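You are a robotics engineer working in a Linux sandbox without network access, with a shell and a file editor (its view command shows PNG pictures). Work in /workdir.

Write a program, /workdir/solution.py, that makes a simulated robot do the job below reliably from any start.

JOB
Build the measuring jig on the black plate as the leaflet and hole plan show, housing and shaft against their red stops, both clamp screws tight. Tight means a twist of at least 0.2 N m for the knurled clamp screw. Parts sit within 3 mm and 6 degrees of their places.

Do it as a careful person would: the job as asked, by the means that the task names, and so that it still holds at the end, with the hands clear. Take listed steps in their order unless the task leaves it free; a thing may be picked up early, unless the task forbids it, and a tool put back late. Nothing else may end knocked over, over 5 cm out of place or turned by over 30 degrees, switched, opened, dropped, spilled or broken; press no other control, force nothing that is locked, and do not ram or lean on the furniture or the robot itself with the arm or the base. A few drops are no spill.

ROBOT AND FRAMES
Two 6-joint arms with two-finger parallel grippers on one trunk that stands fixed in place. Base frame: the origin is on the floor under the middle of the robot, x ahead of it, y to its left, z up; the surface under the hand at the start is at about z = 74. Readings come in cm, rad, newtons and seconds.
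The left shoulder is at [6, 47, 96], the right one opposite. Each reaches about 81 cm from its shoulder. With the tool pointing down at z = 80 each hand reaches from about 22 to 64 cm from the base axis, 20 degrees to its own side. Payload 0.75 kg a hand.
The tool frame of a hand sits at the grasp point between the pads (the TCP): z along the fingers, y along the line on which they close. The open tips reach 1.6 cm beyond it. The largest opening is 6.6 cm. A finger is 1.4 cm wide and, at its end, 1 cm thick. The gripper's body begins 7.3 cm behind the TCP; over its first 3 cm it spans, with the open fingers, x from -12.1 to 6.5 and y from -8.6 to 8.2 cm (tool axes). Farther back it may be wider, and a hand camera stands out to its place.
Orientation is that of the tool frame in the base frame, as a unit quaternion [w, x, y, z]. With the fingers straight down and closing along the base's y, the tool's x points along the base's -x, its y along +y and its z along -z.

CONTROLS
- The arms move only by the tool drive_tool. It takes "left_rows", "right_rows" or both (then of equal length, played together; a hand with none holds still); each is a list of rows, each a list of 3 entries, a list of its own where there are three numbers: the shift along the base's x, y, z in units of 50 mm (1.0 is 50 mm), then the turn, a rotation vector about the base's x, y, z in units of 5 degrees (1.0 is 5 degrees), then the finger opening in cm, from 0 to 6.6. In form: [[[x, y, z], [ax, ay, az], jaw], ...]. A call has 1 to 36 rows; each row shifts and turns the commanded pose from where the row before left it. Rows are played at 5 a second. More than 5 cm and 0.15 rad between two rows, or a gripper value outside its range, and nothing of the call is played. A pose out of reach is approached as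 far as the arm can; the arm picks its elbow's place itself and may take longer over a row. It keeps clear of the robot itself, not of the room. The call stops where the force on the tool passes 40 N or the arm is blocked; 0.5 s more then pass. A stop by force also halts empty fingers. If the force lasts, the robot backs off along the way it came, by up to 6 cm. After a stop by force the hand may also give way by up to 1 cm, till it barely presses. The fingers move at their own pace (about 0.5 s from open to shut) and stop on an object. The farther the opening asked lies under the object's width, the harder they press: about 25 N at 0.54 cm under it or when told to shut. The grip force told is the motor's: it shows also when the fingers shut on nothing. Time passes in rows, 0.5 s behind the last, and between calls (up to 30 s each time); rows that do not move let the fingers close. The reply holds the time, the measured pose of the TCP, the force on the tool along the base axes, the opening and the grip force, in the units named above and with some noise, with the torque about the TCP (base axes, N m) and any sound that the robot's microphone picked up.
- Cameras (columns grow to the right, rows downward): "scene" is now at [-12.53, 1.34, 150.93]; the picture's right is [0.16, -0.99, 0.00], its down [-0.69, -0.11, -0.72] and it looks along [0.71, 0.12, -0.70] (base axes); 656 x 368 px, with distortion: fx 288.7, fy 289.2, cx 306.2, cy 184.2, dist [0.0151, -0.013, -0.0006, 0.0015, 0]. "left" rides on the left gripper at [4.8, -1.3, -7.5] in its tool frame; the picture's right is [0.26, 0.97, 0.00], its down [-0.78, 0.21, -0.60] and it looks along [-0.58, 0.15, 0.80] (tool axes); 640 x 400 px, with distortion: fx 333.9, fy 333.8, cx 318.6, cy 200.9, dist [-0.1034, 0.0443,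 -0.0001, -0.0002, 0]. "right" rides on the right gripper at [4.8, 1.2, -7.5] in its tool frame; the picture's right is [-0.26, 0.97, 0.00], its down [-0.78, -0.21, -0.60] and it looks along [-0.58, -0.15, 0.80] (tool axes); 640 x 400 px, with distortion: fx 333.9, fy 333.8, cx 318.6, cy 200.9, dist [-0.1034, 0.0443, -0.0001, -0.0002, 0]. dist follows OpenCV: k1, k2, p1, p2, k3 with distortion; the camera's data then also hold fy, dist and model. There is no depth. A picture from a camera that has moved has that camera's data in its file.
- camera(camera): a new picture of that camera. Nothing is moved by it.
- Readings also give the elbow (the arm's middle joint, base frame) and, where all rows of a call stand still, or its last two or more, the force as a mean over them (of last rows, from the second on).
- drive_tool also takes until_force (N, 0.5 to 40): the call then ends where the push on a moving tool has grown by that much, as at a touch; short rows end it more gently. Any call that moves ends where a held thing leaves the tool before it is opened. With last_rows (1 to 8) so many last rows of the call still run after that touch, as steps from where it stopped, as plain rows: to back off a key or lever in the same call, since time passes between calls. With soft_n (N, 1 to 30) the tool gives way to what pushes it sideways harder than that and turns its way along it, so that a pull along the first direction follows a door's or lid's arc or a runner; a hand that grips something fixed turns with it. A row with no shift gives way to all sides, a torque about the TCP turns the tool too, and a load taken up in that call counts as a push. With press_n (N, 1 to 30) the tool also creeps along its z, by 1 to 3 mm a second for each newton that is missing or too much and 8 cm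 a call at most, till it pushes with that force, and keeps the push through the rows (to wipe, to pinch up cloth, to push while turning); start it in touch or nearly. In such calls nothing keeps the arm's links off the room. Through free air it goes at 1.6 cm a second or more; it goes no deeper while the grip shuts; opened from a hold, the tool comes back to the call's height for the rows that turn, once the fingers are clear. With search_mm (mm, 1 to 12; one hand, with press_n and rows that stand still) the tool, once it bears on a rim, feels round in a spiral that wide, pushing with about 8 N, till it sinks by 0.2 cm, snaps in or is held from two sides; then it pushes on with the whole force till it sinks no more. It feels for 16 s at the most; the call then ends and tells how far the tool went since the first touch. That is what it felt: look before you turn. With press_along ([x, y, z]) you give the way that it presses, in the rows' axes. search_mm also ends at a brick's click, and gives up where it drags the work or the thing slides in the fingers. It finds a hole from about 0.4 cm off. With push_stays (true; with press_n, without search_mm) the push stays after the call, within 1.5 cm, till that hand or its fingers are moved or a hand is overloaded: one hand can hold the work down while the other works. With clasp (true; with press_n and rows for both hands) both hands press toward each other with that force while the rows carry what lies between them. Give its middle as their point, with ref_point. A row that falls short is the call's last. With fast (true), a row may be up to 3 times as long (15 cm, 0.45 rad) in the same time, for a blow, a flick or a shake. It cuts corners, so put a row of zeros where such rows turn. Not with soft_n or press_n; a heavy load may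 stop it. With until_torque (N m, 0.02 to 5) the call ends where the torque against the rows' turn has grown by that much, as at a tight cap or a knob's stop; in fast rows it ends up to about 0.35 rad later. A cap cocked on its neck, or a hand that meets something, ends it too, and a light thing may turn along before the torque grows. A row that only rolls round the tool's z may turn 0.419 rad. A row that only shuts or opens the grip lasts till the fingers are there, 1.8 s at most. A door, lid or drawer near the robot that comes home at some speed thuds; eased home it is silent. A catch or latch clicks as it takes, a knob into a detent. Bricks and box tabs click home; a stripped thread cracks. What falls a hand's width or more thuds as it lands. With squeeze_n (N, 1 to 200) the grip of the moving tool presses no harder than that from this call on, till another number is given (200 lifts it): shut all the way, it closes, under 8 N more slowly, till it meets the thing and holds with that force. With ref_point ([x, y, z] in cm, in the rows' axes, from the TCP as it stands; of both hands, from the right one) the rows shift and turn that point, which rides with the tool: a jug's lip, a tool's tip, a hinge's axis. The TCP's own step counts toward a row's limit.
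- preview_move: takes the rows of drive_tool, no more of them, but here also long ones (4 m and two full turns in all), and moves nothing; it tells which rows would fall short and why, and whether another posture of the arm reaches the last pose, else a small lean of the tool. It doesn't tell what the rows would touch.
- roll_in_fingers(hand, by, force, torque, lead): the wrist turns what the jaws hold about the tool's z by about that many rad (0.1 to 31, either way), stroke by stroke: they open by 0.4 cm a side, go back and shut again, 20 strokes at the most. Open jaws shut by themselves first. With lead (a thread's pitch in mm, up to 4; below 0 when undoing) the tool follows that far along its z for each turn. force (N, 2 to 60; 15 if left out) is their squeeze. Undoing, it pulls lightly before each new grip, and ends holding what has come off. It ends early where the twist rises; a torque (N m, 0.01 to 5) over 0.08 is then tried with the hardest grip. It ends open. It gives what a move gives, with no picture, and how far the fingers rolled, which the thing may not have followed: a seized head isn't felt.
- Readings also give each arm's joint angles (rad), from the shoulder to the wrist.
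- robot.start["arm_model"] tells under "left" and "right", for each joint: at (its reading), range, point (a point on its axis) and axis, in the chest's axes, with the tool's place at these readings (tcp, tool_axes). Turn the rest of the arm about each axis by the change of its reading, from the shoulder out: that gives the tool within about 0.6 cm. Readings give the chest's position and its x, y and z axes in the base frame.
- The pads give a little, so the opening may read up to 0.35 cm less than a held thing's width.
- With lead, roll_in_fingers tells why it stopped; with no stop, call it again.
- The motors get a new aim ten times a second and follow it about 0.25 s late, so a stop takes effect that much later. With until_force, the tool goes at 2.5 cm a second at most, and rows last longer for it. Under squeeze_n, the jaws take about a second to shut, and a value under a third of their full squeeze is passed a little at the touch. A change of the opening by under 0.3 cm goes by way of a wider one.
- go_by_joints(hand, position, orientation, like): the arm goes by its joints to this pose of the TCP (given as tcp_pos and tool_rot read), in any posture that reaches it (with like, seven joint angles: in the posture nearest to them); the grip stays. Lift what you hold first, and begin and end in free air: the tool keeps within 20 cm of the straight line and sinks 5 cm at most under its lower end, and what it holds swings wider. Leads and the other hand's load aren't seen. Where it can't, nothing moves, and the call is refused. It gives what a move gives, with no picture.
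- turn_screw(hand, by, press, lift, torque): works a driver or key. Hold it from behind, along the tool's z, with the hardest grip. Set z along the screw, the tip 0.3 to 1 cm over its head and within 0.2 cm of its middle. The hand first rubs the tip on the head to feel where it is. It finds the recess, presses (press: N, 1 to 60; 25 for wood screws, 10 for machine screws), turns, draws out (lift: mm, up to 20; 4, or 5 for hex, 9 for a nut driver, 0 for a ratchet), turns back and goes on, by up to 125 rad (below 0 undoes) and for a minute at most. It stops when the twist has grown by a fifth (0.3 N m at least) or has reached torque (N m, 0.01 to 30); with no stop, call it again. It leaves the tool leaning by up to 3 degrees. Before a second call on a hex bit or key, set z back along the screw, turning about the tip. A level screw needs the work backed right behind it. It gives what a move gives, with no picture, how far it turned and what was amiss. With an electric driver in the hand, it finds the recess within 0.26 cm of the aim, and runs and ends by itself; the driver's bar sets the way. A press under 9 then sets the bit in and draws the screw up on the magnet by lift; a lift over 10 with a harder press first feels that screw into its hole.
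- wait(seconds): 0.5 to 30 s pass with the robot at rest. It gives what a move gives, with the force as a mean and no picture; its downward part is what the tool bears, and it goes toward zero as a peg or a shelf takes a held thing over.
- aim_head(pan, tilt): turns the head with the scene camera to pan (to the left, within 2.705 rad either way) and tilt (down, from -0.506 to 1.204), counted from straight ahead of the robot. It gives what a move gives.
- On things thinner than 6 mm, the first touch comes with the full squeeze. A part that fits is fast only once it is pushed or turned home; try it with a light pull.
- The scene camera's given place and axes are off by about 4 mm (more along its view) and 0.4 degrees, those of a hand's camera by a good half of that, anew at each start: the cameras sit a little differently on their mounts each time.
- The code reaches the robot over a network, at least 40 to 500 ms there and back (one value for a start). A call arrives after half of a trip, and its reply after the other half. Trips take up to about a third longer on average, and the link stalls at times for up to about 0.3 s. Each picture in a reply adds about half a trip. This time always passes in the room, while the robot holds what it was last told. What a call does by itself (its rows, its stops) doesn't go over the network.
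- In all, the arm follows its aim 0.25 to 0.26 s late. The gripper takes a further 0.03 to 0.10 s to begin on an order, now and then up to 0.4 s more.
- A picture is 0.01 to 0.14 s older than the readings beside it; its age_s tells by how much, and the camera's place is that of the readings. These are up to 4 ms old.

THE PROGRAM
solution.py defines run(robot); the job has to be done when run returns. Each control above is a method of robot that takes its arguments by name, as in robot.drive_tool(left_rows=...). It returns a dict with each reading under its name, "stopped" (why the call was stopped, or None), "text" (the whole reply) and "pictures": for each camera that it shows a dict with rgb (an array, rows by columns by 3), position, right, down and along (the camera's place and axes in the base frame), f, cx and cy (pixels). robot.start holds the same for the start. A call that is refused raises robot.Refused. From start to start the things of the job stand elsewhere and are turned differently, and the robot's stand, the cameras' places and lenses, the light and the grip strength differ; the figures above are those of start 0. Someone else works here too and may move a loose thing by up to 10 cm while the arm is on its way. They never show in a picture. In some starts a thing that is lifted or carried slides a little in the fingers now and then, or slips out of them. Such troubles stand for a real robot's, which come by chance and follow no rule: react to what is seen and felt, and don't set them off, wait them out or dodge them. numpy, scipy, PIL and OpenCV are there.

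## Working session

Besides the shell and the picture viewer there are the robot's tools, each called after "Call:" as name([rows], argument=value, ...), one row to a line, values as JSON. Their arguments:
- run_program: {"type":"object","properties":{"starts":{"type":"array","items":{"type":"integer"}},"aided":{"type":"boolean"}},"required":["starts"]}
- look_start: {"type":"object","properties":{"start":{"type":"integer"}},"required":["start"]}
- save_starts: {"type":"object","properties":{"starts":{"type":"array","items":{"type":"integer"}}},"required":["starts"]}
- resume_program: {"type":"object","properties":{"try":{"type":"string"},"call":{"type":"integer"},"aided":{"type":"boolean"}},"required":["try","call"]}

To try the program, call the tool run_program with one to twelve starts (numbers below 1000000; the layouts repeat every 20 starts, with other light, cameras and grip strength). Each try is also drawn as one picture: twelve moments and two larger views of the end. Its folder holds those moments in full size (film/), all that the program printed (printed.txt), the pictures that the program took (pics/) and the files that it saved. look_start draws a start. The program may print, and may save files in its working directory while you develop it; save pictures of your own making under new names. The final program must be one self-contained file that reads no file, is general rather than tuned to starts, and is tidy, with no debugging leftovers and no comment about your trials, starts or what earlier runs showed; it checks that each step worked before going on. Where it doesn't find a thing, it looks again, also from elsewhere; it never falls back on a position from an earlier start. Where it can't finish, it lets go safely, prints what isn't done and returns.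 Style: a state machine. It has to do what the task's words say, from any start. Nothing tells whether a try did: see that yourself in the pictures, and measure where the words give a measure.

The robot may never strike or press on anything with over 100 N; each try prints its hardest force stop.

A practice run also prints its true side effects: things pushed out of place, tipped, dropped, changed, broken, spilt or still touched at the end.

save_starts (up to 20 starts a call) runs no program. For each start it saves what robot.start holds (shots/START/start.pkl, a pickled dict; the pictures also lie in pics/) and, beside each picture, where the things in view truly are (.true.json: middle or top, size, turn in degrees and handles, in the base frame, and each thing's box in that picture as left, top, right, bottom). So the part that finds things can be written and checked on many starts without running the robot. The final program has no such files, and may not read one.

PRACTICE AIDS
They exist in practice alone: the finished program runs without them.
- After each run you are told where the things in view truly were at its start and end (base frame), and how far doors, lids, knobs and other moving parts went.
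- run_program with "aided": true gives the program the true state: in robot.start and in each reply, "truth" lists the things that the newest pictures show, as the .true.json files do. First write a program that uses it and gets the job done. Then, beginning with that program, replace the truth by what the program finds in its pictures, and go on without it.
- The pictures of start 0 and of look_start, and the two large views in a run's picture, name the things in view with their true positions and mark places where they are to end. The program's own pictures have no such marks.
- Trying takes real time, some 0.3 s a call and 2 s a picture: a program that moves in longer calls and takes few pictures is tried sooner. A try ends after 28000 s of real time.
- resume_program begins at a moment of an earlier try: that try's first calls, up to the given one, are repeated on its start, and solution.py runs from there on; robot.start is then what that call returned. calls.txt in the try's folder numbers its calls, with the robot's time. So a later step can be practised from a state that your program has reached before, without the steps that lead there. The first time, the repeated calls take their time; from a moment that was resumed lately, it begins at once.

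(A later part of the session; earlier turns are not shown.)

```bash
cd /workdir; cat src/s35_fit.py src/s40_scene.py src/s42_kinds.py
```

```text
# ---------------------------------------------------------------------------------------------
# Fitting shapes to the edges in pictures
# ---------------------------------------------------------------------------------------------

def ramp(values, low, high):
    return np.clip((values - low) / (high - low), 0, 1)


def hidden(bodies, eye, points, grow=0.05):
    """Which points have one of the (shape, pose) bodies between them and the eye."""
    covered = np.zeros(len(points), bool)
    for shape, pose in bodies:
        local = apply(inverse(pose), np.vstack([eye, points]))
        sight = local[1:] - local[0]
        nearest = np.clip(sight @ (shape.centre - local[0]) / (sight * sight).sum(1), 0, 1)
        near = length(local[0] + nearest[:, None] * sight - shape.centre) < shape.radius + grow
        if near.any():
            covered[near] |= shape.entry(local[0], sight[near], grow) < 1 - (3 * grow + 0.1) / length(sight[near])
    return covered


class View(Camera):
    """A picture; `fingers` are the bodies of the hand that took it, and `slack` is how far (cm) the
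    picture may be out of line with others."""

    def __init__(self, picture, pose, fingers=(), slack=0.04):
        super().__init__(picture, pose)
        self.rgb, self.fingers, self.slack = picture['rgb'], list(fingers), slack
        self.grey = cv2.cvtColor(self.rgb, cv2.COLOR_RGB2GRAY).astype(np.float32)
        self.smooth = cv2.GaussianBlur(self.rgb.astype(np.float32), (0, 0), 0.7)

    def shows(self, points, bodies=(), margin=3):
        seen = self.inside(self.pixels(points), margin)
        seen[seen] = ~(hidden(self.fingers, place(self.pose), points[seen], 0.1)
                       | hidden(bodies, place(self.pose), points[seen]))
        return seen

    def contrast(self, profiles):
        """Strength of the steps along colour profiles; a change of hue counts more than one of shade."""
        mean = profiles.mean(-2, keepdims=True) + 12
        steps = (profiles[..., 2:, :] - profiles[..., :-2, :]) / length(mean)[..., None]
        shade = (steps * unit(mean)).sum(-1)
        return np.sqrt(shade ** 2 + 6 * np.maximum((steps * steps).sum(-1) - shade ** 2, 0))


class HandView(View):
    """A picture from a hand's camera. It follows later changes of the arm's calibration."""

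    def __init__(self, arm):
        self.picture = arm.robot.camera(camera=arm.side)['pictures'][arm.side]
        arm.joints = backward(inverse(arm.shoulder) @ camera_pose(self.picture) @ inverse(arm.mount))
        self.arm, self.joints, self.opening = arm, arm.joints, arm.opening
        super().__init__(self.picture, np.eye(4))
        self.update()

    def update(self):
        self.tool = self.arm.tool(self.joints)
        self.pose, self.fingers = self.tool @ self.arm.lens(), finger_bodies(self.tool, self.opening)


class Edges:
    """The edge points of a posed shape that one view shows."""

    def __init__(self, view, shape, pose, bodies):
        index, across, outline = shape.edges(apply(inverse(pose), place(view.pose)[None])[0])
        seen = view.shows(apply(pose, shape.points[index]), bodies)
        index, self.view, self.outline = index[seen], view, outline[seen]
        self.points, self.across = shape.points[index], across[seen]
        sight = unit(apply(pose, self.points) - place(view.pose))
        self.lengths = shape.lengths[index] * length(np.cross(shape.tangents[index] @ pose[:3, :3].T, sight))
        self.weights = self.lengths * np.where(self.outline, 1.0, 0.5)
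        self.offset = np.zeros(3)

    def search(self, pose, reach):
        """For each point: where it is, the way across, how far that way (cm) the likeliest edge
        lies, that edge's strength from 0 to 1, and the size of a pixel."""
        points, across = apply(pose, self.points) + self.offset, self.across @ pose[:3, :3].T
        pixels = self.view.pixels(points)
        way = (self.view.pixels(points + 0.01 * across) - pixels) / 0.01
        pixel = 1 / np.maximum(length(way), 1e-3)
        way *= pixel[:, None]
        spread = max(reach / np.median(pixel), 1.3)
        steps = np.arange(-int(2 * spread) - 2, int(2 * spread) + 3)
        line = pixels[:, None] + steps[:, None] * way[:, None]
        sideways = way[:, None, ::-1] * [1.5, -1.5]
        profiles = sample(self.view.smooth, np.array([line - sideways, line, line + sideways]))
        strength = self.view.contrast(profiles.mean(0))
        middle = strength[:, 1:-1]
        peaks = (middle >= strength[:, :-2]) & (middle > strength[:, 2:])
        merit = peaks * middle / (middle + 0.15) * np.exp(-0.5 * (steps[2:-2] / spread) ** 2)
        best, rows = merit.argmax(1), np.arange(len(points))
        found = steps[best + 2] + peak_offset(*(strength[rows, best + k] for k in range(3)))
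        return points, across, found * pixel, ramp(middle[rows, best], 0.03, 0.14) * peaks[rows, best], pixel


def fit(shape, pose, views, spread, bodies=(), reaches=(0.3, 0.2, 0.12, 0.07, 0.05), prior=None):
    """Move the pose onto the edges in the views, within `spread` (3 cm, 3 rad; outer axes) of the
    prior. Returns the pose, the share of its edges that are there, and their total length."""
    middle = shift(*shape.centre)
    prior = (pose if prior is None else prior) @ middle
    offsets = np.zeros((len(views), 3))
    for stage, reach in enumerate(reaches):
        if stage % 2 == 0:
            sets = [Edges(view, shape, pose, bodies) for view in views]
        rates, misses, weights, sizes = [], [], [], []
        for k, edges in enumerate(sets):
            if len(edges.points):
                edges.offset = offsets[k]
                points, across, found, strength, pixel = edges.search(pose, reach)
                rate = np.zeros((len(points), 6 + offsets.size))
                rate[:, :6] = np.c_[across, np.cross(points - place(pose @ middle), across)]
                rate[:, 6 + 3 * k:9 + 3 * k] = across
                rates.append(rate), misses.append(found), sizes.append(np.hypot(0.02, 0.45 * pixel))
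                weights.append(np.c_[edges.weights, strength])
        if not rates:
            return pose, 0.0, 0.0
        rates, misses, (weights, strength), sizes = np.vstack(rates), np.hstack(misses), np.vstack(weights).T, np.hstack(sizes)
        stiffness = 1 / np.r_[spread, np.repeat([view.slack for view in views], 3)] ** 2
        pull = np.r_[gap(pose @ middle, prior), -offsets.ravel()]
        step = np.zeros(len(pull))
        for scale in (1.0, 0.6, 0.4, 0.4):
            outlying = ((misses - rates @ step) / np.maximum(scale * reach, 1.3 * sizes)) ** 2
            trust = weights * strength / sizes ** 2 / (1 + outlying) ** 2
            step = np.linalg.solve(rates.T * trust @ rates + np.diag(stiffness), rates.T @ (trust * misses) + stiffness * pull)
        pose = nudged(pose @ middle, step[:6]) @ inverse(middle)
        offsets += step[6:].reshape(-1, 3)
    support = strength * np.exp(-0.5 * ((misses - rates @ step) / (2 * sizes)) ** 2)
    return pose, (weights @ support) / weights.sum(), weights.sum()


# ---------------------------------------------------------------------------------------------
# Colours, and the large things in the head camera's picture
# ---------------------------------------------------------------------------------------------

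def chroma(view):
    """Logarithms of red and of blue against green, and the brightness."""
    logs = np.log(view.smooth + 8)
    return logs[..., 0] - logs[..., 1], logs[..., 2] - logs[..., 1], view.smooth.mean(-1)


def table_cover(view):
    """How surely each pixel shows the table's teal mat."""
    red, blue, _ = chroma(view)
    return ramp(-red, 0.22, 0.36) * ramp(-np.abs(blue), -0.42, -0.28)


def seen_as(view, image):
    """The function that tells what the image, a map of the view, holds at points in space."""
    return lambda points: sample(image.astype(np.float32), view.pixels(points))


def best_pose(poses, probes):
    """The pose, among or close to these, at which each set of probe points gets most from its function."""
    for step in (None, 0.5, 0.2):
        if step:
            moves = grid(*[np.arange(-3, 4) * step] * 3)
            poses = best @ shift(moves[:, 0], moves[:, 1]) @ turn(Z, moves[:, 2] * 2 * DEG)
        scores = np.ones(len(poses))
        for points, function in probes:
            scores = scores * function(apply(poses, points)).mean(-1)
            keep = np.argsort(-scores)[:len(poses) // 4 + 300]
            poses, scores = poses[keep], scores[keep]
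        best = poses[0]
    return best, scores[0]


def frame_points(half_x, half_y, count):
    """Points round a rectangle."""
    along = np.linspace(-1, 1, count)
    return np.vstack([grid(along, [-1, 1], [0]), grid([-1, 1], along[1:-1], [0])]) * [half_x, half_y, 0]


def poses_on_table(height):
    spots = grid(np.arange(26, 96, 1.5), np.arange(-60, 61, 1.5), np.arange(-30, 31, 5))
    return shift(spots[:, 0], spots[:, 1], height) @ turn(Z, spots[:, 2] * DEG)


def find_plate(view, table_height):
    """The plate's pose in the view's frame: a dark rectangle with the mat around it. None if unsure."""
    mat, brightness = table_cover(view), chroma(view)[2]
    dark = (1 - mat) * ramp(-brightness / np.median(brightness[mat > 0.5]), -1.7, -1.1)
    probes = [(frame_points(10.6, 19, 4) + [-0.6, 0, -1], mat), (grid([-4.5, 1.5, 4.5], np.arange(-10.5, 11, 6), [0]), dark),
              (frame_points(7.6, 15.4, 9), 1 - mat), (frame_points(9.8, 17.8, 9) + [-0.8, 0, 0], mat)]
    pose, score = best_pose(poses_on_table(table_height - TABLE), [(points, seen_as(view, image)) for points, image in probes])
    return pose if score > 0.25 else None


def find_sheets(view, plate):
    """The poses of the leaflet and the hole plan: pale borders that lean back behind the plate."""
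    mat, (red, blue, brightness) = table_cover(view), chroma(view)
    pale = ramp(-np.hypot(red, blue), -0.35, -0.2) * ramp(brightness / np.median(brightness[mat > 0.5]), 0.7, 1.1)
    face = turn(Y, -60 * DEG) @ shift(x=14.85)
    probes = [(grid([-1.6], np.linspace(-19, 19, 7), [0]), mat), (apply(face, frame_points(14.0, 20.2, 7)), pale),
              (apply(face, frame_points(15.9, 22.0, 7)), 1 - pale), (apply(face, grid([-13.8, -9, -3], np.linspace(-19, 19, 7), [0])), 1 - mat)]
    poses, sheets = poses_on_table(plate[Z, 3] + TABLE), []
    poses = poses[poses[:, X, 3] > plate[X, 3] + 6]
    for _ in range(2):
        pose, score = best_pose(poses, [(points, seen_as(view, image)) for points, image in probes])
        if score > 0.25:
            sheets.append(pose)
        poses = poses[length(place(poses) - place(pose)) > 30]
    return sheets


def bare_mat(views):
    """A map of where any of the views shows the mat itself."""
    def cover(spots):
        spots = np.c_[spots, np.full(len(spots), TABLE)]
        return np.max([seen_as(view, table_cover(view))(spots) * view.inside(view.pixels(spots))
                       * (unit(spots - place(view.pose))[:, Z] < -0.35) for view in views], 0)

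    bare = Lookup(cover, [-45, -90], [65, 90], 0.4)
    bare.values = cv2.morphologyEx(bare.values, cv2.MORPH_OPEN, np.ones((3, 3)))
    return bare


def mat_outline(bare, known):
    """Corners (x, y) of the mat, as far as it is known or the map shows it."""
    cover = cv2.morphologyEx(np.uint8(bare.values > 0.5), cv2.MORPH_OPEN, np.ones((5, 5)))
    _, labels, stats, _ = cv2.connectedComponentsWithStats(cover)
    areas = stats[1:, cv2.CC_STAT_AREA]
    points = np.vstack([known, bare.points[np.isin(labels, 1 + np.nonzero(areas > 0.1 * areas.max(initial=0))[0]).ravel()]])
    return points[ConvexHull(points).vertices]


def within(outline, points, margin):
    planes = ConvexHull(outline).equations
    return (planes[:, :2] @ points[:, :2].T + planes[:, 2:]).max(0) < -margin


def settle_sheet(pose, bare):
    """Move a sheet to where the bare mat ends before it and beside it."""
    def rim(offset):
        return np.vstack([grid([-offset], np.linspace(-20, 20, 21), [0]), grid([1, 2, 3, 4], [-21 - offset, 21 + offset], [0])])

    moves = grid(np.arange(-3, 3.1, 0.75), np.arange(-3, 3.1, 0.75), np.arange(-10, 11, 2.5) * DEG)
    probes = [(np.vstack([rim(0.4), rim(1.0)]), lambda points: 0.5 + bare(points)),
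              (np.vstack([rim(-0.4), rim(-1.0)]), lambda points: 1.1 - bare(points))]
    return best_pose(pose @ shift(moves[:, 0], moves[:, 1]) @ turn(Z, moves[:, 2]), probes)[0]


# ---------------------------------------------------------------------------------------------
# The kinds of things
# ---------------------------------------------------------------------------------------------

UPRIGHT, ON_SIDE, ON_FACE, UPSIDE_DOWN = np.eye(4), turn(Y, 90 * DEG), turn(X, 90 * DEG), turn(Y, np.pi)
RANDOM = np.random.default_rng(1)
ROUND = turn(Z, np.arange(0, 360, 15) * DEG)


class Kind:
    """`lies` are the ways in which it comes to rest, `twins` the poses in which it looks the same."""

    def __init__(self, name, shape, colour, count, lies, twins, spigot=0.0):
        self.name, self.shape, self.colour, self.count = name, shape, colour, count
        self.lies, self.twins, self.spigot = lies, np.array(twins), spigot
        points = RANDOM.uniform(shape.corners.min(0) - 1.3, shape.corners.max(0) + 1.3, (12000, 3))
        depth = -shape.distance(points)
        self.filling = points[(depth > 0.05) & (depth < 0.4)][:90]
        self.halo = points[(depth < -0.3) & (depth > -1.0)][:90]
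        self.feet = shape.skin[RANDOM.permutation(len(shape.skin))[:70]]


class Thing:
    """`goal` is the place on the plate that it has been put in, if any."""

    def __init__(self, kind, pose):
        self.kind, self.shape, self.pose, self.goal = kind, kind.shape, pose, None

    def middle(self):
        return apply(self.pose, self.shape.centre[None])[0]


HALF_TURNS = turn(Z, [0, np.pi])
PIN_RACKS = Kind('pin rack', PIN_RACK, 'grey', 1, [UPRIGHT], HALF_TURNS)
SCREW_RACKS = Kind('screw rack', SCREW_RACK, 'grey', 1, [UPRIGHT], HALF_TURNS)
CRADLES = Kind('cradle', CRADLE, 'grey', 1, [UPRIGHT], HALF_TURNS)
RESTS = Kind('rest post', REST, 'blue', 3, [UPRIGHT, ON_SIDE, UPSIDE_DOWN], ROUND, 1.2)
STOPS = Kind('stop pin', STOP, 'red', 4, [UPRIGHT, ON_SIDE], ROUND, 1.2)
HEELS = Kind('heel post', HEEL, 'green', 2, [UPRIGHT, ON_SIDE], ROUND, 1.2)
BALLS = Kind('reference ball', BALL, 'grey', 1, [UPRIGHT, ON_SIDE], ROUND, 1.2)
VEES = Kind('vee block', VEE, 'grey', 2, [UPRIGHT, ON_SIDE, ON_FACE, UPSIDE_DOWN], HALF_TURNS, 1.2)
SHAFTS = Kind('shaft', SHAFT, 'yellow', 1, [ON_SIDE], np.vstack([ROUND, UPSIDE_DOWN @ ROUND]))
HOUSINGS = Kind('housing', HOUSING, 'grey', 1, [UPRIGHT], [UPRIGHT])
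STRAPS = Kind('strap', STRAP, 'yellow', 2, [UPRIGHT, ON_FACE], [UPRIGHT, shift(z=1) @ turn(X, np.pi)])
SCREWS = Kind('clamp screw', SCREW, 'grey', 2, [turn(Y, 81 * DEG), UPSIDE_DOWN], ROUND, 3.7)
LOOKALIKES = [(PIN_RACKS,), (HOUSINGS, CRADLES, SCREW_RACKS), (STOPS,), (RESTS,), (HEELS,), (SHAFTS, STRAPS),
              (HOUSINGS, CRADLES, SCREW_RACKS), (BALLS, SCREWS, VEES)]
```

```bash
cd /workdir; cat src/s45_find.py
```

```text
# ---------------------------------------------------------------------------------------------
# Finding things: colours in several views mark out space, shapes are laid into it, edges decide
# ---------------------------------------------------------------------------------------------

def colour_covers(view):
    """How surely each pixel shows the mat, and each of the things' colours."""
    red, blue, _ = chroma(view)
    mat = table_cover(view).astype(np.float32)

    def around(image):
        small = cv2.resize(image * mat, None, fx=0.25, fy=0.25, interpolation=cv2.INTER_AREA)
        return cv2.resize(cv2.GaussianBlur(small, (0, 0), 5), image.shape[::-1])

    weight = around(np.ones_like(mat)) + 1e-3
    mat *= ramp(-np.hypot(red - around(red) / weight, blue - around(blue) / weight), -0.2, -0.08)
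    covers = {'mat': mat, 'blue': ramp(blue, 0.33, 0.5) * ramp(-red, 0.1, 0.3),
              'red': ramp(red, 0.45, 0.7) * ramp(blue, -0.45, -0.3),
              'green': ramp(-red, 0.4, 0.6) * ramp(-blue, 0.22, 0.38),
              'yellow': ramp(red, -0.2, -0.05) * ramp(-red, -0.6, -0.4) * ramp(-blue, 0.3, 0.5)}
    covers['grey'] = np.maximum(1 - sum(covers.values()), 0)
    return covers


def depths(shape, pose, eye, rays, grow=0.0):
    """How far along each unit ray the posed shape begins."""
    eye, rays = apply(inverse(pose), eye[None])[0], rays @ pose[:3, :3]
    toward = shape.centre - eye
    near = toward @ toward - np.maximum(rays @ toward, 0) ** 2 < (shape.radius + 2 * grow) ** 2
    found = np.full(len(rays), np.inf)
    found[near] = shape.entry(eye, rays[near], grow)
    return found


def heights(bodies, spots):
    """Height of the topmost surface over each (x, y)."""
    eye = np.r_[spots.mean(0), 1e4]
    rays = unit(np.c_[spots, np.zeros(len(spots))] - eye)
    tops = [eye[Z] + rays[:, Z] * depths(shape, pose, eye, rays) for shape, pose in bodies]
    return np.max(tops + [np.full(len(spots), TABLE)], 0)


class Clues:
    """What a view shows beyond the known bodies, at half its resolution. Where one of them is the
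    background (`backed`), a grey thing cannot be told from it."""

    def __init__(self, view, mat, walls, grow=0.2):
        self.view, self.eye, self.grow = view, place(view.pose), grow
        self.shape = view.grey[::2, ::2].shape
        self.rays = view.rays(2 * grid(*map(np.arange, self.shape))[:, ::-1])
        self.covers = {colour: cover[::2, ::2].ravel() for colour, cover in colour_covers(view).items()}
        landing = self.eye + self.rays * ((TABLE - self.eye[Z]) / np.minimum(self.rays[:, Z], -1e-3))[:, None]
        self.backed = np.zeros(len(self.rays), bool)
        self.depth = np.where(within(mat, landing, 0.3), np.inf, 0)
        for (shape, pose), margin in [(body, 0.12) for body in view.fingers] + [(body, 1.0) for body in walls]:
            open_ = np.nonzero(self.depth)[0]
            self.depth[open_[np.isfinite(depths(shape, pose, self.eye, self.rays[open_], margin))]] = 0

    def explain(self, shape, pose, colour):
        """Account for a body. On a large flat top, what differs from it in brightness still counts."""
        depth = depths(shape, pose, self.eye, self.rays, self.grow)
        front = np.nonzero(depth < self.depth)[0]
        self.depth[front] = depth[front]
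        self.covers[colour][front] = self.covers['grey'][front] = 0
        self.backed[front] = True
        if shape in (PLATE, PIN_RACK, SCREW_RACK):
            self.covers['yellow'][front] *= cv2.medianBlur(np.uint8(255 * self.covers['yellow'].reshape(self.shape)), 5).ravel()[front] / 255
            local = apply(inverse(pose), self.eye + self.rays[front] * depth[front, None])
            top = shape.corners[shape.corners[:, Z] == shape.corners[:, Z].max()].max(0)
            top = front[(local[:, Z] > top[Z]) & (np.abs(local[:, :2]) < top[:2] - 0.5).all(1)]
            if len(top) > 200:
                shade = np.log(cv2.medianBlur(np.uint8(self.view.grey), 9)[::2, ::2].ravel()[top] + 8.0)
                self.backed[top] = False
                coloured = sum(self.covers[one][top] for one in ('blue', 'red', 'green', 'yellow'))
                self.covers['grey'][top] = ramp(np.abs(shade - np.median(shade)), 0.2, 0.45) * np.maximum(1 - coloured, 0)

    def weigh(self, points, colour):
        """For each point: how much this view has to say, and from -1 to 1 whether it shows the colour."""
        pixels, distance = self.view.pixels(points), length(points - self.eye.astype(points.dtype))
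        inside, (columns, rows) = self.view.inside(pixels), (pixels.T / 2 + 0.5).astype(np.int32)
        cells = inside * (rows * self.shape[1] + columns)
        weight = inside * (distance < self.depth[cells] + 2 * self.grow) * np.minimum(28 / distance, 1.2) ** 2
        verdict = 1.3 * self.covers[colour] - 0.7 * self.covers['mat'] - 0.3
        if colour == 'grey':
            weight *= 1 - 0.75 * self.backed[cells]
        else:
            verdict += 0.55 * self.covers['grey']
        return weight, verdict[cells]


def evidence(clues, points, colour):
    points, total, weights = np.asfortranarray(points, np.float32), 0.0, 0.3
    for one in clues:
        weight, verdict = one.weigh(points, colour)
        total, weights = total + weight * verdict, weights + weight
    return total / weights


def lay_into(kind, seed, field, ground):
    """The (score, pose) at which the kind best fills the field, for each way to lie and to face.
    A small thing close to a higher one may also lean or hang at any angle."""
    shape, small, found = kind.shape, kind.shape.radius < 5.3, []

    def rank(poses, feet, lie):
        if lie is not None:
            under = apply(poses, feet - shape.centre)
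            poses[:, Z, 3] += (ground(under) - under[..., Z]).max(1)
        scores = field(apply(poses, kind.filling - shape.centre)).mean(1)
        scores -= np.maximum(field(apply(poses, kind.halo - shape.centre)), 0).mean(1)
        scores -= 0.08 if lie is None else 0.15 * length(poses[:, Z, :3] - lie[Z, :3])
        order = np.argsort(-scores)
        return poses[order], scores[order]

    def improve(poses, feet, lie):
        lean = 0.2 * (small and feet is kind.feet)
        for spread in (1.0, 1.0, 0.6, 0.4, 0.2) if lie is not None and small else (1.4, 1.0, 1.0, 0.7, 0.5, 0.4, 0.3, 0.2, 0.1):
            poses = np.repeat(poses[:8], 24, 0)
            moves = RANDOM.normal(size=(len(poses), 6)) * spread * np.r_[np.full(3, 0.1 * shape.radius), lean, lean, 0.2]
            moves[::24], moves[::2, 3:5], moves[::3, 5] = 0, 0, 0
            poses[:, :3, 3] += moves[:, :3]
            poses[:, :3, :3] = Rotation.from_rotvec(moves[:, 3:]).as_matrix() @ poses[:, :3, :3]
            poses, scores = rank(poses, feet, lie)
        return scores[0], poses[0] @ shift(*-shape.centre)

    ways = [(lie, kind.feet) for lie in kind.lies]
    if kind.spigot and ground(seed) > TABLE + 1.5:
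        ways.append((UPRIGHT, kind.feet[kind.feet[:, Z] > shape.corners[:, Z].min() + kind.spigot - 0.02]))
    filled = field.points[(field.values.ravel() > 0.6 * field.values.max()) & (length(field.points[:, :2] - seed) < 2)]
    if small and ground.values.max() > TABLE + 1 and len(filled):
        ways.append((None, kind.feet))
    for lie, feet in ways:
        if lie is None:
            poses = shift(*RANDOM.choice(filled, 2000).T)
            poses[:, :3, :3] = Rotation.from_quat(RANDOM.normal(size=(2000, 4))).as_matrix()
            poses = poses @ shift(*(shape.centre - RANDOM.choice(kind.filling, 2000)).T)
        else:
            steps = np.linspace(-0.6, 0.6, 7) * min(shape.radius, 6)
            spots = grid(steps, steps, [0] if abs(lie[Z, Z]) == 1 and len(kind.twins) > 2 else np.arange(0, 360, 15) * DEG)
            poses = shift(seed[X] + spots[:, 0], seed[Y] + spots[:, 1]) @ turn(Z, spots[:, 2]) @ lie
        poses, scores = rank(poses, feet, lie)
        poses = poses[scores > max(scores[0] - 0.3, -0.1)]
        for _ in range(4):
            if len(poses):
                alike = np.einsum('pij,tij->pt', poses[:, :3, :3], poses[0, :3, :3] @ kind.twins[:, :3, :3]).max(1) > 2.2
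                found.append(improve(poses[alike], feet, lie))
                poses = poses[~alike]
    return found


def recognise(kinds, seed, clues, bodies):
    """The likeliest (merit, thing) of these kinds around the seed."""
    reach = max(kind.shape.radius + 0.6 * min(kind.shape.radius, 6) for kind in kinds) + 0.5
    step = max(0.17, reach / 36)
    ground = Lookup(lambda spots: heights(bodies, spots), seed[:2] - reach, seed[:2] + reach, step)
    probes = np.c_[seed[:2] + min(reach / 3, 3) * grid([-1, 0, 1], [-1, 0, 1]), np.full(9, ground(seed) + 1.2)]
    says = np.array([one.weigh(probes, 'grey')[0].sum() for one in clues])
    clues = [clues[k] for k in np.argsort(-says)[:6] if says[k] > 0.5]
    if not clues:
        return 0.0, None
    field = Lookup(lambda points: evidence(clues, points, kinds[0].colour) * (points[:, Z] > ground(points) - step / 2),
                   np.r_[seed[:2] - reach, TABLE - step], np.r_[seed[:2] + reach, min(ground.values.max() + 7, 8)], step)
    guesses = sorted([(score, pose, kind) for kind in kinds for score, pose in lay_into(kind, seed, field, ground)],
                     key=lambda guess: -guess[0])
    guesses = [guess for guess in guesses[:10] if guess[0] > max(0.1, guesses[0][0] - 0.25)]
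    views, results = [one.view for one in clues], []
    for stage, count in enumerate((10, 3)):
        results = []
        for score, pose, kind in guesses[:count]:
            lean = 0.004 if kind.shape.radius > 5.3 else 0.08
            reaches = (0.3, 0.2, 0.12, 0.08) if stage else np.geomspace(0.3 + 0.08 * kind.shape.radius, 0.2, 4 if lean > 0.01 else 8)
            pose, support, extent = fit(kind.shape, pose, views[:3 + 2 * stage], (0.4, 0.4, 0.15, lean, lean, 0.3), bodies, reaches)
            DEBUG and print('      ', kind.name, seed, '%.2f %.2f %.0f' % (score, support, extent), place(pose), pose[2, :3], stage)
            results.append((support * extent / (extent + 3) + 0.25 * score, score, pose, kind))
        results.sort(key=lambda result: -result[0])
        guesses = [result[1:] for result in results if result[0] > max(0.45, results[0][0] - 0.15)]
    return (results[0][0], Thing(results[0][3], results[0][2])) if results else (0.0, None)


def find_things(clues, known, centre, reach):
    """The things within reach of the centre that the clues show and that are not known yet, and
    the places where something shows that is not recognised."""
    things, doubts = list(known), []

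    def missing(kinds):
        return [kind for kind in kinds if sum(thing.kind is kind for thing in things) < kind.count]

    def taken(seed, among):
        return any(thing.shape.distance(apply(inverse(thing.pose), np.r_[seed, thing.middle()[Z]][None]))[0] < 0.5
                   for thing in among if thing.kind is not PIN_RACKS)

    for one in clues:
        one.explain(PLATE, UPRIGHT, 'grey')
        for thing in things:
            one.explain(thing.shape, thing.pose, thing.kind.colour)
    for group in LOOKALIKES:
        if not missing(group):
            continue
        bodies = [(PLATE, UPRIGHT)] + [(thing.shape, thing.pose) for thing in things]
        ground = Lookup(lambda spots: heights(bodies, spots), centre - reach, centre + reach, 0.6)
        blur = 0.3 * group[0].shape.radius / ground.step
        strength = np.max([evidence(clues, np.c_[ground.points, ground.values.ravel() + lift], group[0].colour)
                           for lift in (0.6, 1.9, 4.0, 6.0)[:4 if SCREWS in missing(group) else 2]], 0).reshape(ground.size)
        strength = ramp(strength, 0.2, 0.6)
        strength = cv2.GaussianBlur(strength, (0, 0), blur) - cv2.GaussianBlur(strength, (0, 0), 3.5 * blur)
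        DEBUG and MAPS.append(strength)
        peaks = np.nonzero(((strength == cv2.dilate(strength, np.ones((5, 5)))) & (strength > 0.08)).ravel())[0]
        for seed in ground.points[peaks[np.argsort(-strength.ravel()[peaks])][:sum(kind.count for kind in missing(group)) + 4]]:
            if missing(group) and not taken(seed, [thing for thing in things if thing.kind in group]):
                merit, thing = recognise(missing(group), seed, clues, bodies)
                if merit > 0.66:
                    things.append(thing)
                    bodies.append((thing.shape, thing.pose))
                    for one in clues:
                        one.explain(thing.shape, thing.pose, thing.kind.colour)
                else:
                    doubts.append((merit, seed, group))
        if missing([PIN_RACKS]):
            break
    doubts = [seed for _, seed, group in sorted(doubts, key=lambda doubt: -doubt[0])
              if missing(group) and not taken(seed, things)]
    return things[len(known):], doubts
DEBUG = False; MAPS = []
def LOG(*a): print(*a)
```

```bash
cd /workdir; cat src/s50_cell.py src/x10.py src/dev_log.py src/x_common.py; cat fake.py dv.py t.py
```

```text
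# ---------------------------------------------------------------------------------------------
# The robot among the things: safe ways and good places to look from
# ---------------------------------------------------------------------------------------------

TABLE_HEIGHT = 74.0
SKY = 9.0
PARKED = np.array([0.0, -0.15, 2.1, 0.0, 1.19, 0.0])
FINGERS_DOWN = turn(Y, np.pi)


def headings():
    """Orientations of the tool to look with, for an arm that reaches out along x."""
    angles = np.vstack([grid([0], [0], np.arange(0, 360, 40)),
                        grid([0, -50, 50, -100, 100], [22, 42], np.arange(0, 360, 40))]) * DEG
    return turn(Z, angles[:, 0]) @ turn(Y, -angles[:, 1]) @ FINGERS_DOWN @ turn(Z, angles[:, 2] + angles[:, 0])


HEADINGS = headings()


def within_limits(joints, margin=0.0):
    return ((joints >= JOINT_LOW + margin) & (joints <= JOINT_HIGH - margin)).all(-1)


def joint_path(arm, stations):
    """Readings from one station to the next, a row apart; slower toward the end."""
    path = []
    for start, end in zip(stations[:-1], stations[1:]):
        probe = arm.tool(np.linspace(start, end, 6))
        steps = gap(probe[:-1], probe[1:])
        count = max(length(steps[:, :3]).sum() / 3.8, length(steps[:, 3:]).sum() / 0.125, np.abs(end - start).max() / 0.15)
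        path += list(np.linspace(start, end, int(count) + 2)[1:])
    before = path[-2] if len(path) > 1 else stations[0]
    return np.array(path[:-1] + [0.3 * before + 0.7 * path[-1], path[-1]])


class Cell:
    """Only one arm is out at a time; the other is parked over its own side of the table."""

    def __init__(self, robot):
        self.robot = robot
        self.arms = [Arm(robot, side) for side in ('left', 'right')]
        for arm in self.arms:
            arm.base = shift(z=TABLE - TABLE_HEIGHT)
        self.calibration, self.working = None, None
        self.sheets, self.things, self.views = [], [], []
        self.mat, self.seen_mat = None, PLATE.corners[:, :2]

    def bodies(self, but=None):
        return [(PLATE, UPRIGHT)] + [(thing.shape, thing.pose) for thing in self.things if thing is not but]

    def walls(self, arm):
        """What stands higher than the work."""
        base = self.arms[0].base
        bodies = [(SHEET, pose) for pose in self.sheets] + [(DECK, base)] + [(TURRET, base @ one.shoulder) for one in self.arms]
        return bodies + [(PARKED_ARM, base @ one.shoulder) for one in self.arms if one is not arm]

    def outline(self, arm):
        """Points of the hand and of what it holds, and the room that they need."""
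        points, needs = hand_points(arm.opening)
        if arm.held is None:
            return points, needs
        skin = apply(arm.grip, arm.held.shape.skin[::3])
        return np.vstack([points, skin]), np.r_[needs, np.full(len(skin), 0.1)]

    def rise(self, arm):
        """Lift the hand above the work: straight up, or else from the shoulder."""
        missing = SKY - apply(arm.tool(), self.outline(arm)[0])[:, Z].min()
        if missing > 1.0:
            path = arm.line(shift(z=missing) @ arm.tool(), 1.5)
            if not within_limits(path, -0.08).all():
                path = np.linspace(arm.joints, arm.joints - [0, missing / 40, 0, 0, 0, 0], len(path) + 1)[1:]
            arm.follow(path, learn=False)

    def travel(self, arm, goal):
        """Go to these readings through the free air above the work."""
        if self.working not in (None, arm):
            self.park(self.working)
        self.working = arm
        self.rise(arm)
        if not arm.aim_known:
            arm.find_aim()
        points, needs = self.outline(arm)
        ends = np.array([arm.joints, goal])
        raised, folded = ends - [0, 0.17, 0, 0, 0, 0], ends.copy()
        folded[:, 1:3] = PARKED[1:3] - [0.1, 0.2]
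        ways = []
        for vias in ([], raised[:1], raised[1:], raised, folded[:1], folded[1:], folded):
            path = joint_path(arm, [ends[0], *vias, goal])
            room = clearance(arm.tool(np.vstack([ends[0], path])), points, needs + 1.5, self.walls(arm), SKY - 2.5)
            ways.append((min(room.min() - min(room[0], room[-1], 0) + 0.4, 0), -len(ways), path))
            if ways[-1][0] == 0:
                break
        shortfall, _, path = max(ways, key=lambda way: way[:2])
        if shortfall < -1.2:
            raise Setback('no free way for the %s arm' % arm.side)
        if not arm.follow(path):
            raise Setback('the %s arm was stopped: %s' % (arm.side, arm.reply['stopped'] or 'out of reach'))

    def park(self, arm):
        self.working = arm
        arm.trim = np.zeros(6)
        self.travel(arm, PARKED)
        self.working = None

    def draw_back(self):
        """From the start poses: fold each arm toward its own shoulder first, then swing it out."""
        for arm in self.arms:
            arm.find_aim()
            arm.follow(joint_path(arm, [arm.joints, np.r_[arm.joints[0], PARKED[1:]] - [0, 0.05, 0.1, 0, 0, 0]]), learn=False)
        for arm in self.arms:
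            self.park(arm)

    def head_view(self, base):
        picture = self.robot.camera(camera='scene')['pictures']['scene']
        return View(picture, base @ camera_pose(picture))

    def find_work(self):
        """Find the plate, the sheets and the mat with the head camera, make the plate the world, and
        calibrate both arms on it."""
        for pan, tilt in ((0, 0.8), (0.3, 0.72), (-0.3, 0.72), (0, 0.6), (0, 0.95)):
            self.robot.aim_head(pan=pan, tilt=tilt)
            view = self.head_view(np.eye(4))
            plate = find_plate(view, TABLE_HEIGHT)
            sheets = [] if plate is None else find_sheets(view, plate)
            if len(sheets) == 2:
                break
        else:
            raise Setback('the plate and its sheets do not show')
        self.calibration, self.views = Calibration(self.arms, inverse(plate)), []
        for arm in self.arms:
            self.sheets = [arm.base @ sheet for sheet in sheets]
            self.calibrate(arm)
        view.pose = arm.base @ view.pose
        self.sheets, self.mat = [arm.base @ sheet for sheet in sheets], mat_outline(bare_mat([view]), self.seen_mat)

    def viewpoints(self, arm, targets, distance, margin=0.0):
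        """Readings from which the hand's camera looks down at one of the targets from about that far."""
        away = targets - place(arm.foot(arm.base, arm.errors))
        tools = (turn(Z, np.arctan2(away[:, Y], away[:, X]))[:, None] @ HEADINGS).reshape(-1, 4, 4)
        cameras = tools @ arm.lens()
        along = cameras[:, :3, Z]
        tools[:, :3, 3] = np.repeat(targets, len(HEADINGS), 0) - distance * along - place(cameras)
        points, needs = (values[::4] for values in hand_points(FULL_OPENING))
        lowest = tools[:, Z, 3] + (tools[:, Z, :3] @ points.T).min(1)
        tools[:, :3, 3] += along * (np.maximum(SKY + margin - lowest, 0) / np.minimum(along[:, Z], -0.1))[:, None]
        joints = arm.joints_for(tools)
        good = within_limits(joints, 0.1) & (along[:, Z] < -0.55)
        good[good] = clearance(tools[good], points, needs + 2 + margin, self.walls(arm), TABLE - 5) > 0
        return joints[good]

    def sights(self, arm, joints, spots):
        """For each posture and spot: how well the spot shows, and the direction to it."""
        tools = arm.tool(joints)
        local = apply(inverse(tools), spots)
        camera = Camera(self.robot.start['pictures'][arm.side], arm.lens())
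        seen = camera.inside(camera.pixels(local), 25)
        seen[seen] = ~hidden(finger_bodies(np.eye(4), FULL_OPENING), place(camera.pose), local[seen], 0.3)
        sight = spots - place(tools @ camera.pose)[:, None]
        return seen * np.minimum((22 / length(sight)) ** 2, 1.5) * ramp(-unit(sight)[..., Z], 0.35, 0.65), unit(sight)

    def look_from(self, arm, joints):
        self.travel(arm, joints)
        arm.set_jaw(FULL_OPENING, 1 if arm.opening > FULL_OPENING - 0.3 else 4)
        return HandView(arm)

    def sight_plate(self, view):
        """Add the view to the calibration if it shows the plate's rings."""
        settled = self.calibration.count(view.arm) >= 3
        guess = view.pose if settled else guess_from_lattice(view)
        found = None if guess is None else pose_from_rings(view, guess, PLAIN_HOLES, (1.0, 0.05))
        if found is not None and found[2] >= 8:
            self.calibration.add(view.arm, *found[:2])
            for one in self.views + [view]:
                one.update()

    def calibrate(self, arm, wanted=5):
        """Look at the plate from postures that differ as much as they can."""
        taken = []
        while self.calibration.count(arm) < wanted:
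            if len(taken) == 3 * wanted:
                raise Setback('the %s camera does not find the holes of the plate' % arm.side)
            rough = self.calibration.count(arm) < 2
            joints = self.viewpoints(arm, grid([-2, 2], [-4, 0, 4], [0]), 25 if rough else 20, 6 if rough else 1)
            quality = self.sights(arm, joints, PLAIN_HOLES)[0].sum(1)
            merit = np.minimum(quality / quality.max(), 1.0 if rough else 0.65) * 6 - 0.25 * length(joints - arm.joints)
            if taken:
                merit += np.minimum(length((joints[:, None] - taken) * [2, 2, 2, 1.5, 1.5, 0.7]).min(1), 2.0)
            taken.append(joints[merit.argmax()])
            view = self.look_from(arm, taken[-1])
            self.sight_plate(view)
            self.views.append(view)

    def plan_views(self, spots, count, interest=1.0, seen=1.0, arms=None, distance=27.0):
        """The (arm, readings) that add most to what the views so far, where `seen`, show of these spots."""
        targets = spots[np.unique((spots / 10).round(), axis=0, return_index=True)[1]] if len(spots) > 20 else spots.mean(0)[None]
        targets = targets + RANDOM.normal(size=targets.shape) * [1, 1, 0]
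        choices = [(arm, self.viewpoints(arm, targets, distance)) for arm in arms or self.arms]
        choices = [(arm, joints[::len(joints) // 500 + 1]) for arm, joints in choices if len(joints)]
        if not choices:
            raise Setback('there is no place to look from')
        weights, ways = map(np.concatenate, zip(*[self.sights(arm, joints, spots) for arm, joints in choices]))
        choices = [(arm, one) for arm, joints in choices for one in joints]
        ease = np.array([(1.0 if self.working in (None, arm) else 0.8) / (1 + 0.03 * np.abs(one[3:] - PARKED[3:]).sum())
                         for arm, one in choices])
        known = np.tile(0.08 * np.eye(3), (len(spots), 1, 1))

        def learn(weight, way):
            known[:] += weight[:, None, None] * (np.eye(3) - way[:, :, None] * way[:, None, :])

        for view in self.views:
            weight, way = self.sights(view.arm, view.joints[None], spots)
            learn(weight[0] * seen, way[0])
        chosen = []
        for _ in range(count):
            doubt = np.linalg.inv(known)
            gains = np.log1p(weights * (np.trace(doubt, 0, 1, 2) - np.einsum('csi,sij,csj->cs', ways, doubt, ways, optimize=True)))
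            best = ((gains * interest).sum(1) * ease).argmax()
            learn(weights[best], ways[best])
            chosen.append(choices[best])
        return sorted(chosen, key=lambda choice: (choice[0] is not self.working, choice[0].side, abs(choice[1][0])))

    def open_mat(self, step):
        """Points over the mat, a little beyond its seen edges, that lie before the sheets and in reach."""
        spots = grid(np.arange(-40, 50, step), np.arange(-80, 80, step), [TABLE + 1])
        good = within(self.mat, spots, -1)
        good &= np.min([length(spots - place(arm.base @ arm.shoulder)) for arm in self.arms], 0) < 78
        for sheet in self.sheets:
            local = apply(inverse(sheet), spots)
            good &= (local[:, X] < -1) | ((np.abs(local[:, Y]) > 22) & (local[:, X] < 4))
        return spots[good]

    def glance(self, spots):
        """How much each spot calls for a closer look, judged by the head camera."""
        if self.working:
            self.park(self.working)
        view = self.head_view(self.arms[0].base)
        clues = Clues(view, self.mat, self.walls(None), 1.0)
        for shape, pose in self.bodies():
            clues.explain(shape, pose, 'grey')
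        around = (spots[:, None] + grid(*[np.linspace(-2, 2, 9)] * 2, [0])).reshape(-1, 3)
        weight, bare = clues.weigh(around, 'mat')[0], seen_as(view, table_cover(view))(around)
        clear = weight * (hidden(self.bodies(), place(view.pose), around, 1.0) == 0) > 0
        strange = ((bare < 0.5) * clear).reshape(len(spots), -1).sum(1)
        return 0.02 + 0.25 * (1 - clear.reshape(len(spots), -1).mean(1)) + np.interp(strange, [0, 4, 50, 81], [0, 1, 1, 0.3])

    def lacking(self, kinds):
        return [kind for kind in kinds if sum(thing.kind is kind for thing in self.things) < kind.count]

    def search(self, kinds, near=None, rounds=6):
        """Look until all things of these kinds are known: first around a place, if one is given, then
        everywhere, and again from other sides where something shows that isn't recognised."""
        doubts = []
        for attempt in range(rounds):
            spots, centre, reach = self.open_mat(3.5), np.zeros(2), np.array([45.0, 75.0])
            if near is not None and attempt < 2:
                spots, centre, reach = spots[length(spots[:, :2] - near[:2]) < 13], near[:2], 18.0
                interest, count = 1 / (1 + (length(spots[:, :2] - centre) / 7) ** 2), 2
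            else:
                interest, count = self.glance(spots), 3 if self.things else 10
            doubtful = np.any([length(spots[:, :2] - doubt) < 3 for doubt in doubts[:3]] + [np.zeros(len(spots), bool)], 0)
            plan = self.plan_views(spots, count, interest + 2 * doubtful, 1 - 0.8 * doubtful, distance=24 if doubts else 27)
            self.views += [self.look_from(arm, joints) for arm, joints in plan]
            if not self.things:
                bare = bare_mat(self.views)
                self.sheets = [settle_sheet(sheet, bare) for sheet in self.sheets]
            self.seen_mat = mat_outline(bare_mat(self.views), self.seen_mat)
            clues = [Clues(view, self.seen_mat, self.walls(view.arm)) for view in self.views]
            found, doubts = find_things(clues, self.things, centre, reach)
            self.things += found
            LOG('search', attempt, len(self.views), [kind.name for kind in self.lacking(kinds)], np.array(doubts[:4]).round().tolist())
            if not self.lacking(kinds):
                return
        raise Setback('not found: ' + ', '.join(kind.name for kind in self.lacking(kinds)))
import time,pickle,os
np.set_printoptions(precision=2,suppress=True,linewidth=200)
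def LOG(*a): print(*a,file=open('log.txt','a'))
def freeze(cell,name='cell.pkl'):
    keep=cell.robot
    D=dict(start=keep.start,sheets=cell.sheets,mat=cell.mat,seen_mat=cell.seen_mat,things=[(t.kind.name,t.pose) for t in cell.things],
           arms={a.side:(a.base,a.errors) for a in cell.arms},views=[(v.arm.side,v.picture,v.joints,v.opening) for v in cell.views])
    pickle.dump(D,open(name,'wb'))
def run(robot):
    t=time.process_time(); cell=Cell(robot); cell.draw_back(); cell.find_work(); LOG('cpu',time.process_time()-t,os.environ.get('OPENBLAS_NUM_THREADS'),os.environ.get('OMP_NUM_THREADS'))
    try: cell.search([k for g in LOOKALIKES for k in g],rounds=3)
    except Setback as e: print(e)
    print(len(cell.things),len(cell.views),'cpu %.0f'%(time.process_time()-t)); freeze(cell)


# ---- development only ----
import pickle, time, os
class Logged:
    def __init__(s, robot):
        s.r = robot; s.start = robot.start; s.Refused = robot.Refused; s.log = [('start', {}, robot.start)]; s.t0 = time.time()
    def __getattr__(s, name):
        f = getattr(s.r, name)
        def call(**kw):
            try: out = f(**kw)
            except s.Refused as e:
                s.log.append((name, kw, e.args)); raise
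            s.log.append((name, kw, out)); return out
        return call
    def note(s, *a): s.log.append(('note', a, None))
    def save(s): pickle.dump(s.log, open('log.pkl', 'wb'))
np.set_printoptions(precision=2,suppress=True,linewidth=200)
def run(robot):
    robot = Logged(robot)
    try: exp(robot)
    finally: robot.save()
DOWN=turn(Y,np.pi); PAD=np.array([.2,0,1.0])
def hand(at,az,tilt,flip=0,pad=PAD): return shift(*at)@turn(Z,az)@turn(Y,-tilt*DEG)@DOWN@turn(Z,flip*np.pi)@shift(*-pad)
def bearing(a,p): d=np.array(p)-place(a.base@a.shoulder); return np.arctan2(d[1],d[0])
def okj(q): return (q>=JOINT_LOW).all() and (q<=JOINT_HIGH).all()
def go(a,T):
    q=a.joints_for(T); assert okj(q),q
    st=gap(a.tool(),T); n=int(max(length(st[:3])/3.2,length(st[3:])/.12,np.abs(q-a.joints).max()/.15))+2
    ok=a.follow(np.linspace(a.joints,q,n+1)[1:]); assert ok,a.reply['text']
def look(a,tag=''):
    p=a.robot.camera(camera=a.side)['pictures'][a.side]
    a.joints=backward(inverse(a.shoulder)@camera_pose(p)@inverse(a.mount))
    v=View(p,a.tool()@a.lens(),finger_bodies(a.tool(),a.opening)); v.tool=a.tool(); v.opening=a.opening; v.pic=p
    a.robot.note('look',tag,a.side,v.pose,v.tool,a.opening); return v
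def retrim(a,v):
    o=pose_from_rings(v,v.pose,PLAIN_HOLES,(.12,.004))
    if o:
        ft=inverse(a.foot(a.base,a.errors)); d=gap(a.tool(),o[0]@inverse(a.lens())); a.trim=a.trim+backward(ft@o[0]@inverse(a.lens()))-backward(ft@a.tool()); return o[2],d[:3]
def in_hand(a,v,shape,H,spread=(.1,.05,.1,.01,.04,.01)):
    w=View(v.pic,a.lens(),finger_bodies(np.eye(4),v.opening),.005); H2,sc,ln=fit(shape,H,[w],spread); a.robot.note('inhand',H2)
    return H2,'%s %.2f %.1f'%(gap(H,H2)*[10,10,10,57,57,57],sc,ln)
def setup(robot,sides=('left','right')):
    tr=robot.start['truth']; pin=[t for t in tr if 'stop' in t['name']][0]['centre']; c=np.array([pin[0]+8.4,pin[1]-30,76])
    A={s:Arm(robot,s) for s in('left','right')}; cal=Calibration(list(A.values()),shift(*-c)); cal.spread[:4]=[.3,.3,.1,.002]
    def park(a): go(a,hand(np.array([30,42 if a.side=='left' else -42,94])-c,0,0))
    for a in A.values(): a.find_aim(); park(a)
    for s in sides:
        a=A[s]; sg=1 if s=='left' else -1
        for d,h,az,tilt,flip in [(11,13,0,0,0),(8,10,60,-15,0),(8,10,-60,-15,0),(16,7,0,35,0),(0,9,0,35,1),(6,7,0,10,0),(10,10,90*sg,0,0)]:
            b=bearing(a,[0,0,0]); T=hand([-d*np.cos(b),-d*np.sin(b),h],b+az*DEG,tilt,flip)
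            if flip: T=T@turn(Z,.5*sg)
            for k in range(20):
                if a.joints_for(T)[2]<.5: T=shift(-np.cos(b),-np.sin(b),0)@T
            if not okj(a.joints_for(T)): print('skip',a.joints_for(T)); continue
            go(a,T); a.set_jaw(6.6,1); v=look(a,'cal'); g=guess_from_lattice(v) if cal.count(a)<3 else v.pose
            o=None if g is None else pose_from_rings(v,g,PLAIN_HOLES,(1,.05))
            if o: print(s[0],o[2],'%.2f'%length(gap(v.pose,o[0])[:3]),end='; '); cal.add(a,o[0],o[1])
        print(a.errors[6:9]); park(a)
    return A,c,park
def truth(r,name,c,at):
    T=[t for t in r.get('truth',[]) if name in t['name']]
    if T: t=min(T,key=lambda t:length(np.array(t['centre'])-c-at)); return np.array(t['centre'])-c,t['yaw'],t['tilt'],t['size']
def pick(a,shape,P,G,width,spread=(.3,.3,.15,.02,.02,.1),squeeze=0):
    V=[]
    T=P@G; go(a,shift(z=6)@T@shift(z=-3)); a.set_jaw(min(6.6,width+2.4))
    for off in (shift(z=2)@P@G@shift(z=-3.5),P@G@shift(z=-2.2)):
        a.slide(off,1.2); V.append(look(a,'pre')); P2,sc,ln=fit(shape,P,V,spread,reaches=(.5,.3,.2,.12,.07,.05)); print(' fit',gap(P,P2)*[10,10,10,57,57,57],'%.2f'%sc,end=''); a.robot.note('fit',P2)
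    a.slide(P2@G); n=len(a.robot.log); m=a.settle(P2@G,across=.08); print(' settle',len(a.robot.log)-n,m*[10,10,10,57,57,57])
    V.append(look(a,'at')); P3,sc,ln=fit(shape,P2,V,spread,prior=P); H=inverse(a.tool())@P3
    a.set_jaw(squeeze,5); print(' grip',a.opening,a.reply[a.side+'_grip_force'],place(H),end=' ')
    a.slide(shift(z=2.5)@a.tool()); H2,txt=in_hand(a,look(a,'held'),shape,H); print(txt,a.opening); return H2
# offline stand-in for the robot: ideal joints, blank pictures
from dv import *
class Fake:
    Refused=RuntimeError
    def __init__(s,start):
        s.start=start; s.reply=dict(start); s.reply['stopped']=None; s.calls=0; s.rows=0
        s.cmd={k:Arm.read_tool(type('a',(),dict(side=k)),start) for k in('left','right')}
        s.mount={k:inverse(s.cmd[k])@camera_pose(start['pictures'][k]) for k in s.cmd}
    def out(s):
        s.calls+=1
        for k,T in s.cmd.items():
            x,y,z,w=Rotation.from_matrix(T[:3,:3]).as_quat(); s.reply[k+'_tcp_pos']=place(T).tolist(); s.reply[k+'_tool_rot']=[w,x,y,z]
        return dict(s.reply)
    def drive_tool(s,**kw):
        for k in s.cmd:
            for a,b,j in kw.get(k+'_rows',[]):
                assert length(np.array(a))<=1 and length(np.array(b))*5*DEG<=.15,(a,b); s.rows+=1
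                s.cmd[k]=nudged(s.cmd[k],np.r_[np.array(a)*5,np.array(b)*5*DEG]); s.reply[k+'_opening']=j
        return s.out()
    def go_by_joints(s,hand,position,orientation,like):
        w,x,y,z=orientation; s.cmd[hand]=pose_from(Rotation.from_quat([x,y,z,w]).as_matrix(),position); return s.out()
    def aim_head(s,**kw): return s.out()
    def camera(s,camera):
        p=dict(s.start['pictures'][camera])
        if camera!='scene':
            C=s.cmd[camera]@s.mount[camera]; p.update(position=place(C),right=C[:3,0],down=C[:3,1],along=C[:3,2])
        return dict(pictures={camera:p})
Arm.lag=lambda s,j,w: np.zeros(6)
import json
CS={2:(56,-5),3:(41,0),4:(41,10),5:(41,10),13:(41,10),17:(41,10),6:(51,0),19:(51,0),10:(56,0),11:(41,20),16:(36,5)}
def centre(k): return np.r_[CS.get(k%20,(46,5)),76]
def thaw(path):
    D=pickle.load(open(path,'rb')); c=Cell(Fake(D['start'])); c.sheets,c.mat=D['sheets'],D['mat']; A={a.side:a for a in c.arms}
    for a in c.arms: a.base,a.errors=D['arms'][a.side]
    for side,p,j,o in D['views']:
        v=HandView.__new__(HandView); v.picture,v.arm,v.joints,v.opening=p,A[side],j,o; View.__init__(v,p,np.eye(4)); v.update(); c.views.append(v)
    c.seen_mat=D.get('seen_mat',c.seen_mat); K={k.name:k for g in LOOKALIKES for k in g}; c.things=[Thing(K[n],p) for n,p in D.get('things',[])]; return c
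def truths(k):
    T={}
    for cam in('scene','left','right'):
        for t in json.load(open('/workdir/shots/%d/pics/000_%s.true.json'%(k%20,cam)))['things']: T[tuple(t['centre'])]=t
    return [(t['name'],np.array(t['centre'])-centre(k),t['yaw'],t['tilt']) for t in T.values()]
import pickle,time,sys,glob
for f in sorted(glob.glob('/workdir/src/s[0-9]*.py')): exec(compile(open(f).read(),f,'exec'))
from show import sheet,plot
np.set_printoptions(precision=2,suppress=True,linewidth=200)
def overlay(v,items,size=170,scale=3,at=None,bodies=()):
    at=apply(items[0][1],items[0][0].centre[None]) if at is None else np.array([at],float); c=np.clip(v.pixels(at)[0],0,v.size).round()
    M=np.array([[scale,0,size*scale/2-c[0]*scale],[0,scale,size*scale/2-c[1]*scale]],float)
    im=cv2.warpAffine(v.rgb,M,(int(size*scale),int(size*scale)),flags=cv2.INTER_CUBIC)
    for shape,pose in items:
        e=Edges(v,shape,pose,bodies)
        for p,o in zip(v.pixels(apply(pose,e.points)),e.outline):
            u=M@np.r_[p,1]; cv2.circle(im,(int(u[0]*16),int(u[1]*16)),14,(255,0,255) if o else (255,255,0),-1,cv2.LINE_AA,4)
    return im[::-1,::-1]
def rect(v,z,xr,yr,ppc=30,step=1):
    xs=np.arange(xr[1],xr[0],-1/ppc); ys=np.arange(yr[1],yr[0],-1/ppc)
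    px=v.pixels(grid(xs,ys,[z])).reshape(len(xs),len(ys),2); im=sample(v.rgb,px)*v.inside(px)[...,None]; im=np.ascontiguousarray(im,np.uint8)
    for a in np.arange(np.ceil(xr[0]),xr[1],step):
        for b in np.arange(np.ceil(yr[0]),yr[1],step):
            cv2.drawMarker(im,(int((yr[1]-b)*ppc),int((xr[1]-a)*ppc)),(255,0,0) if a%5==0 and b%5==0 else (255,0,255),cv2.MARKER_CROSS,7 if a%5==0 and b%5==0 else 3)
    for a in np.arange(np.ceil(xr[0]/5)*5,xr[1],5): cv2.putText(im,'%d'%a,(0,int((xr[1]-a)*ppc)+4),0,.45,(255,255,0))
    for b in np.arange(np.ceil(yr[0]/5)*5,yr[1],5): cv2.putText(im,'%d'%b,(int((yr[1]-b)*ppc)-8,len(xs)-4),0,.45,(255,255,0))
    return im
from fake import *
import dv
dv.DEBUG=len(sys.argv)>3
for k in map(int,sys.argv[1].split(',')):
    c=thaw(glob.glob('runs/01[23]_start%d/cell.pkl'%k)[0]); V=c.views[:int(sys.argv[2])]; t=time.process_time()
    b=bare_mat(V); c.sheets=[settle_sheet(s,b) for s in c.sheets]; m=mat_outline(b,PLATE.corners[:,:2])
    T,D=find_things([Clues(v,m,c.walls(v.arm)) for v in V],[],np.zeros(2),np.array([45,75.])); c.things=T
    tr=truths(k); bad=[]
    for th in T:
        if th.kind.count==1 and th.kind.name.split()[-1] in('rack','cradle') : continue
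        if 'screw' in th.kind.name: bad.append('screw%s %.0f'%(th.middle()[:2].round(),np.arccos(th.pose[2,2])/DEG)); continue
        n,p,y,tl=min(tr,key=lambda t:length(t[1]-th.middle()))
        if length(p-th.middle())>.3 or th.kind.name not in n: bad.append((th.kind.name,n,th.middle()-p))
        if 'strap' in n and abs((np.arctan2(th.pose[1,0],th.pose[0,0])/DEG-y+180)%360-180)>5: bad.append(('yaw',np.arctan2(th.pose[1,0],th.pose[0,0])/DEG,y))
    print(k,len(T),'cpu %.0f'%(time.process_time()-t),[x.name for x in c.lacking([k for g in LOOKALIKES for k in g])],bad,np.array(D[:3]).round().tolist())
    pickle.dump((c.sheets,[(th.kind.name,th.pose) for th in T]),open('things%d.pkl'%k,'wb'))
```

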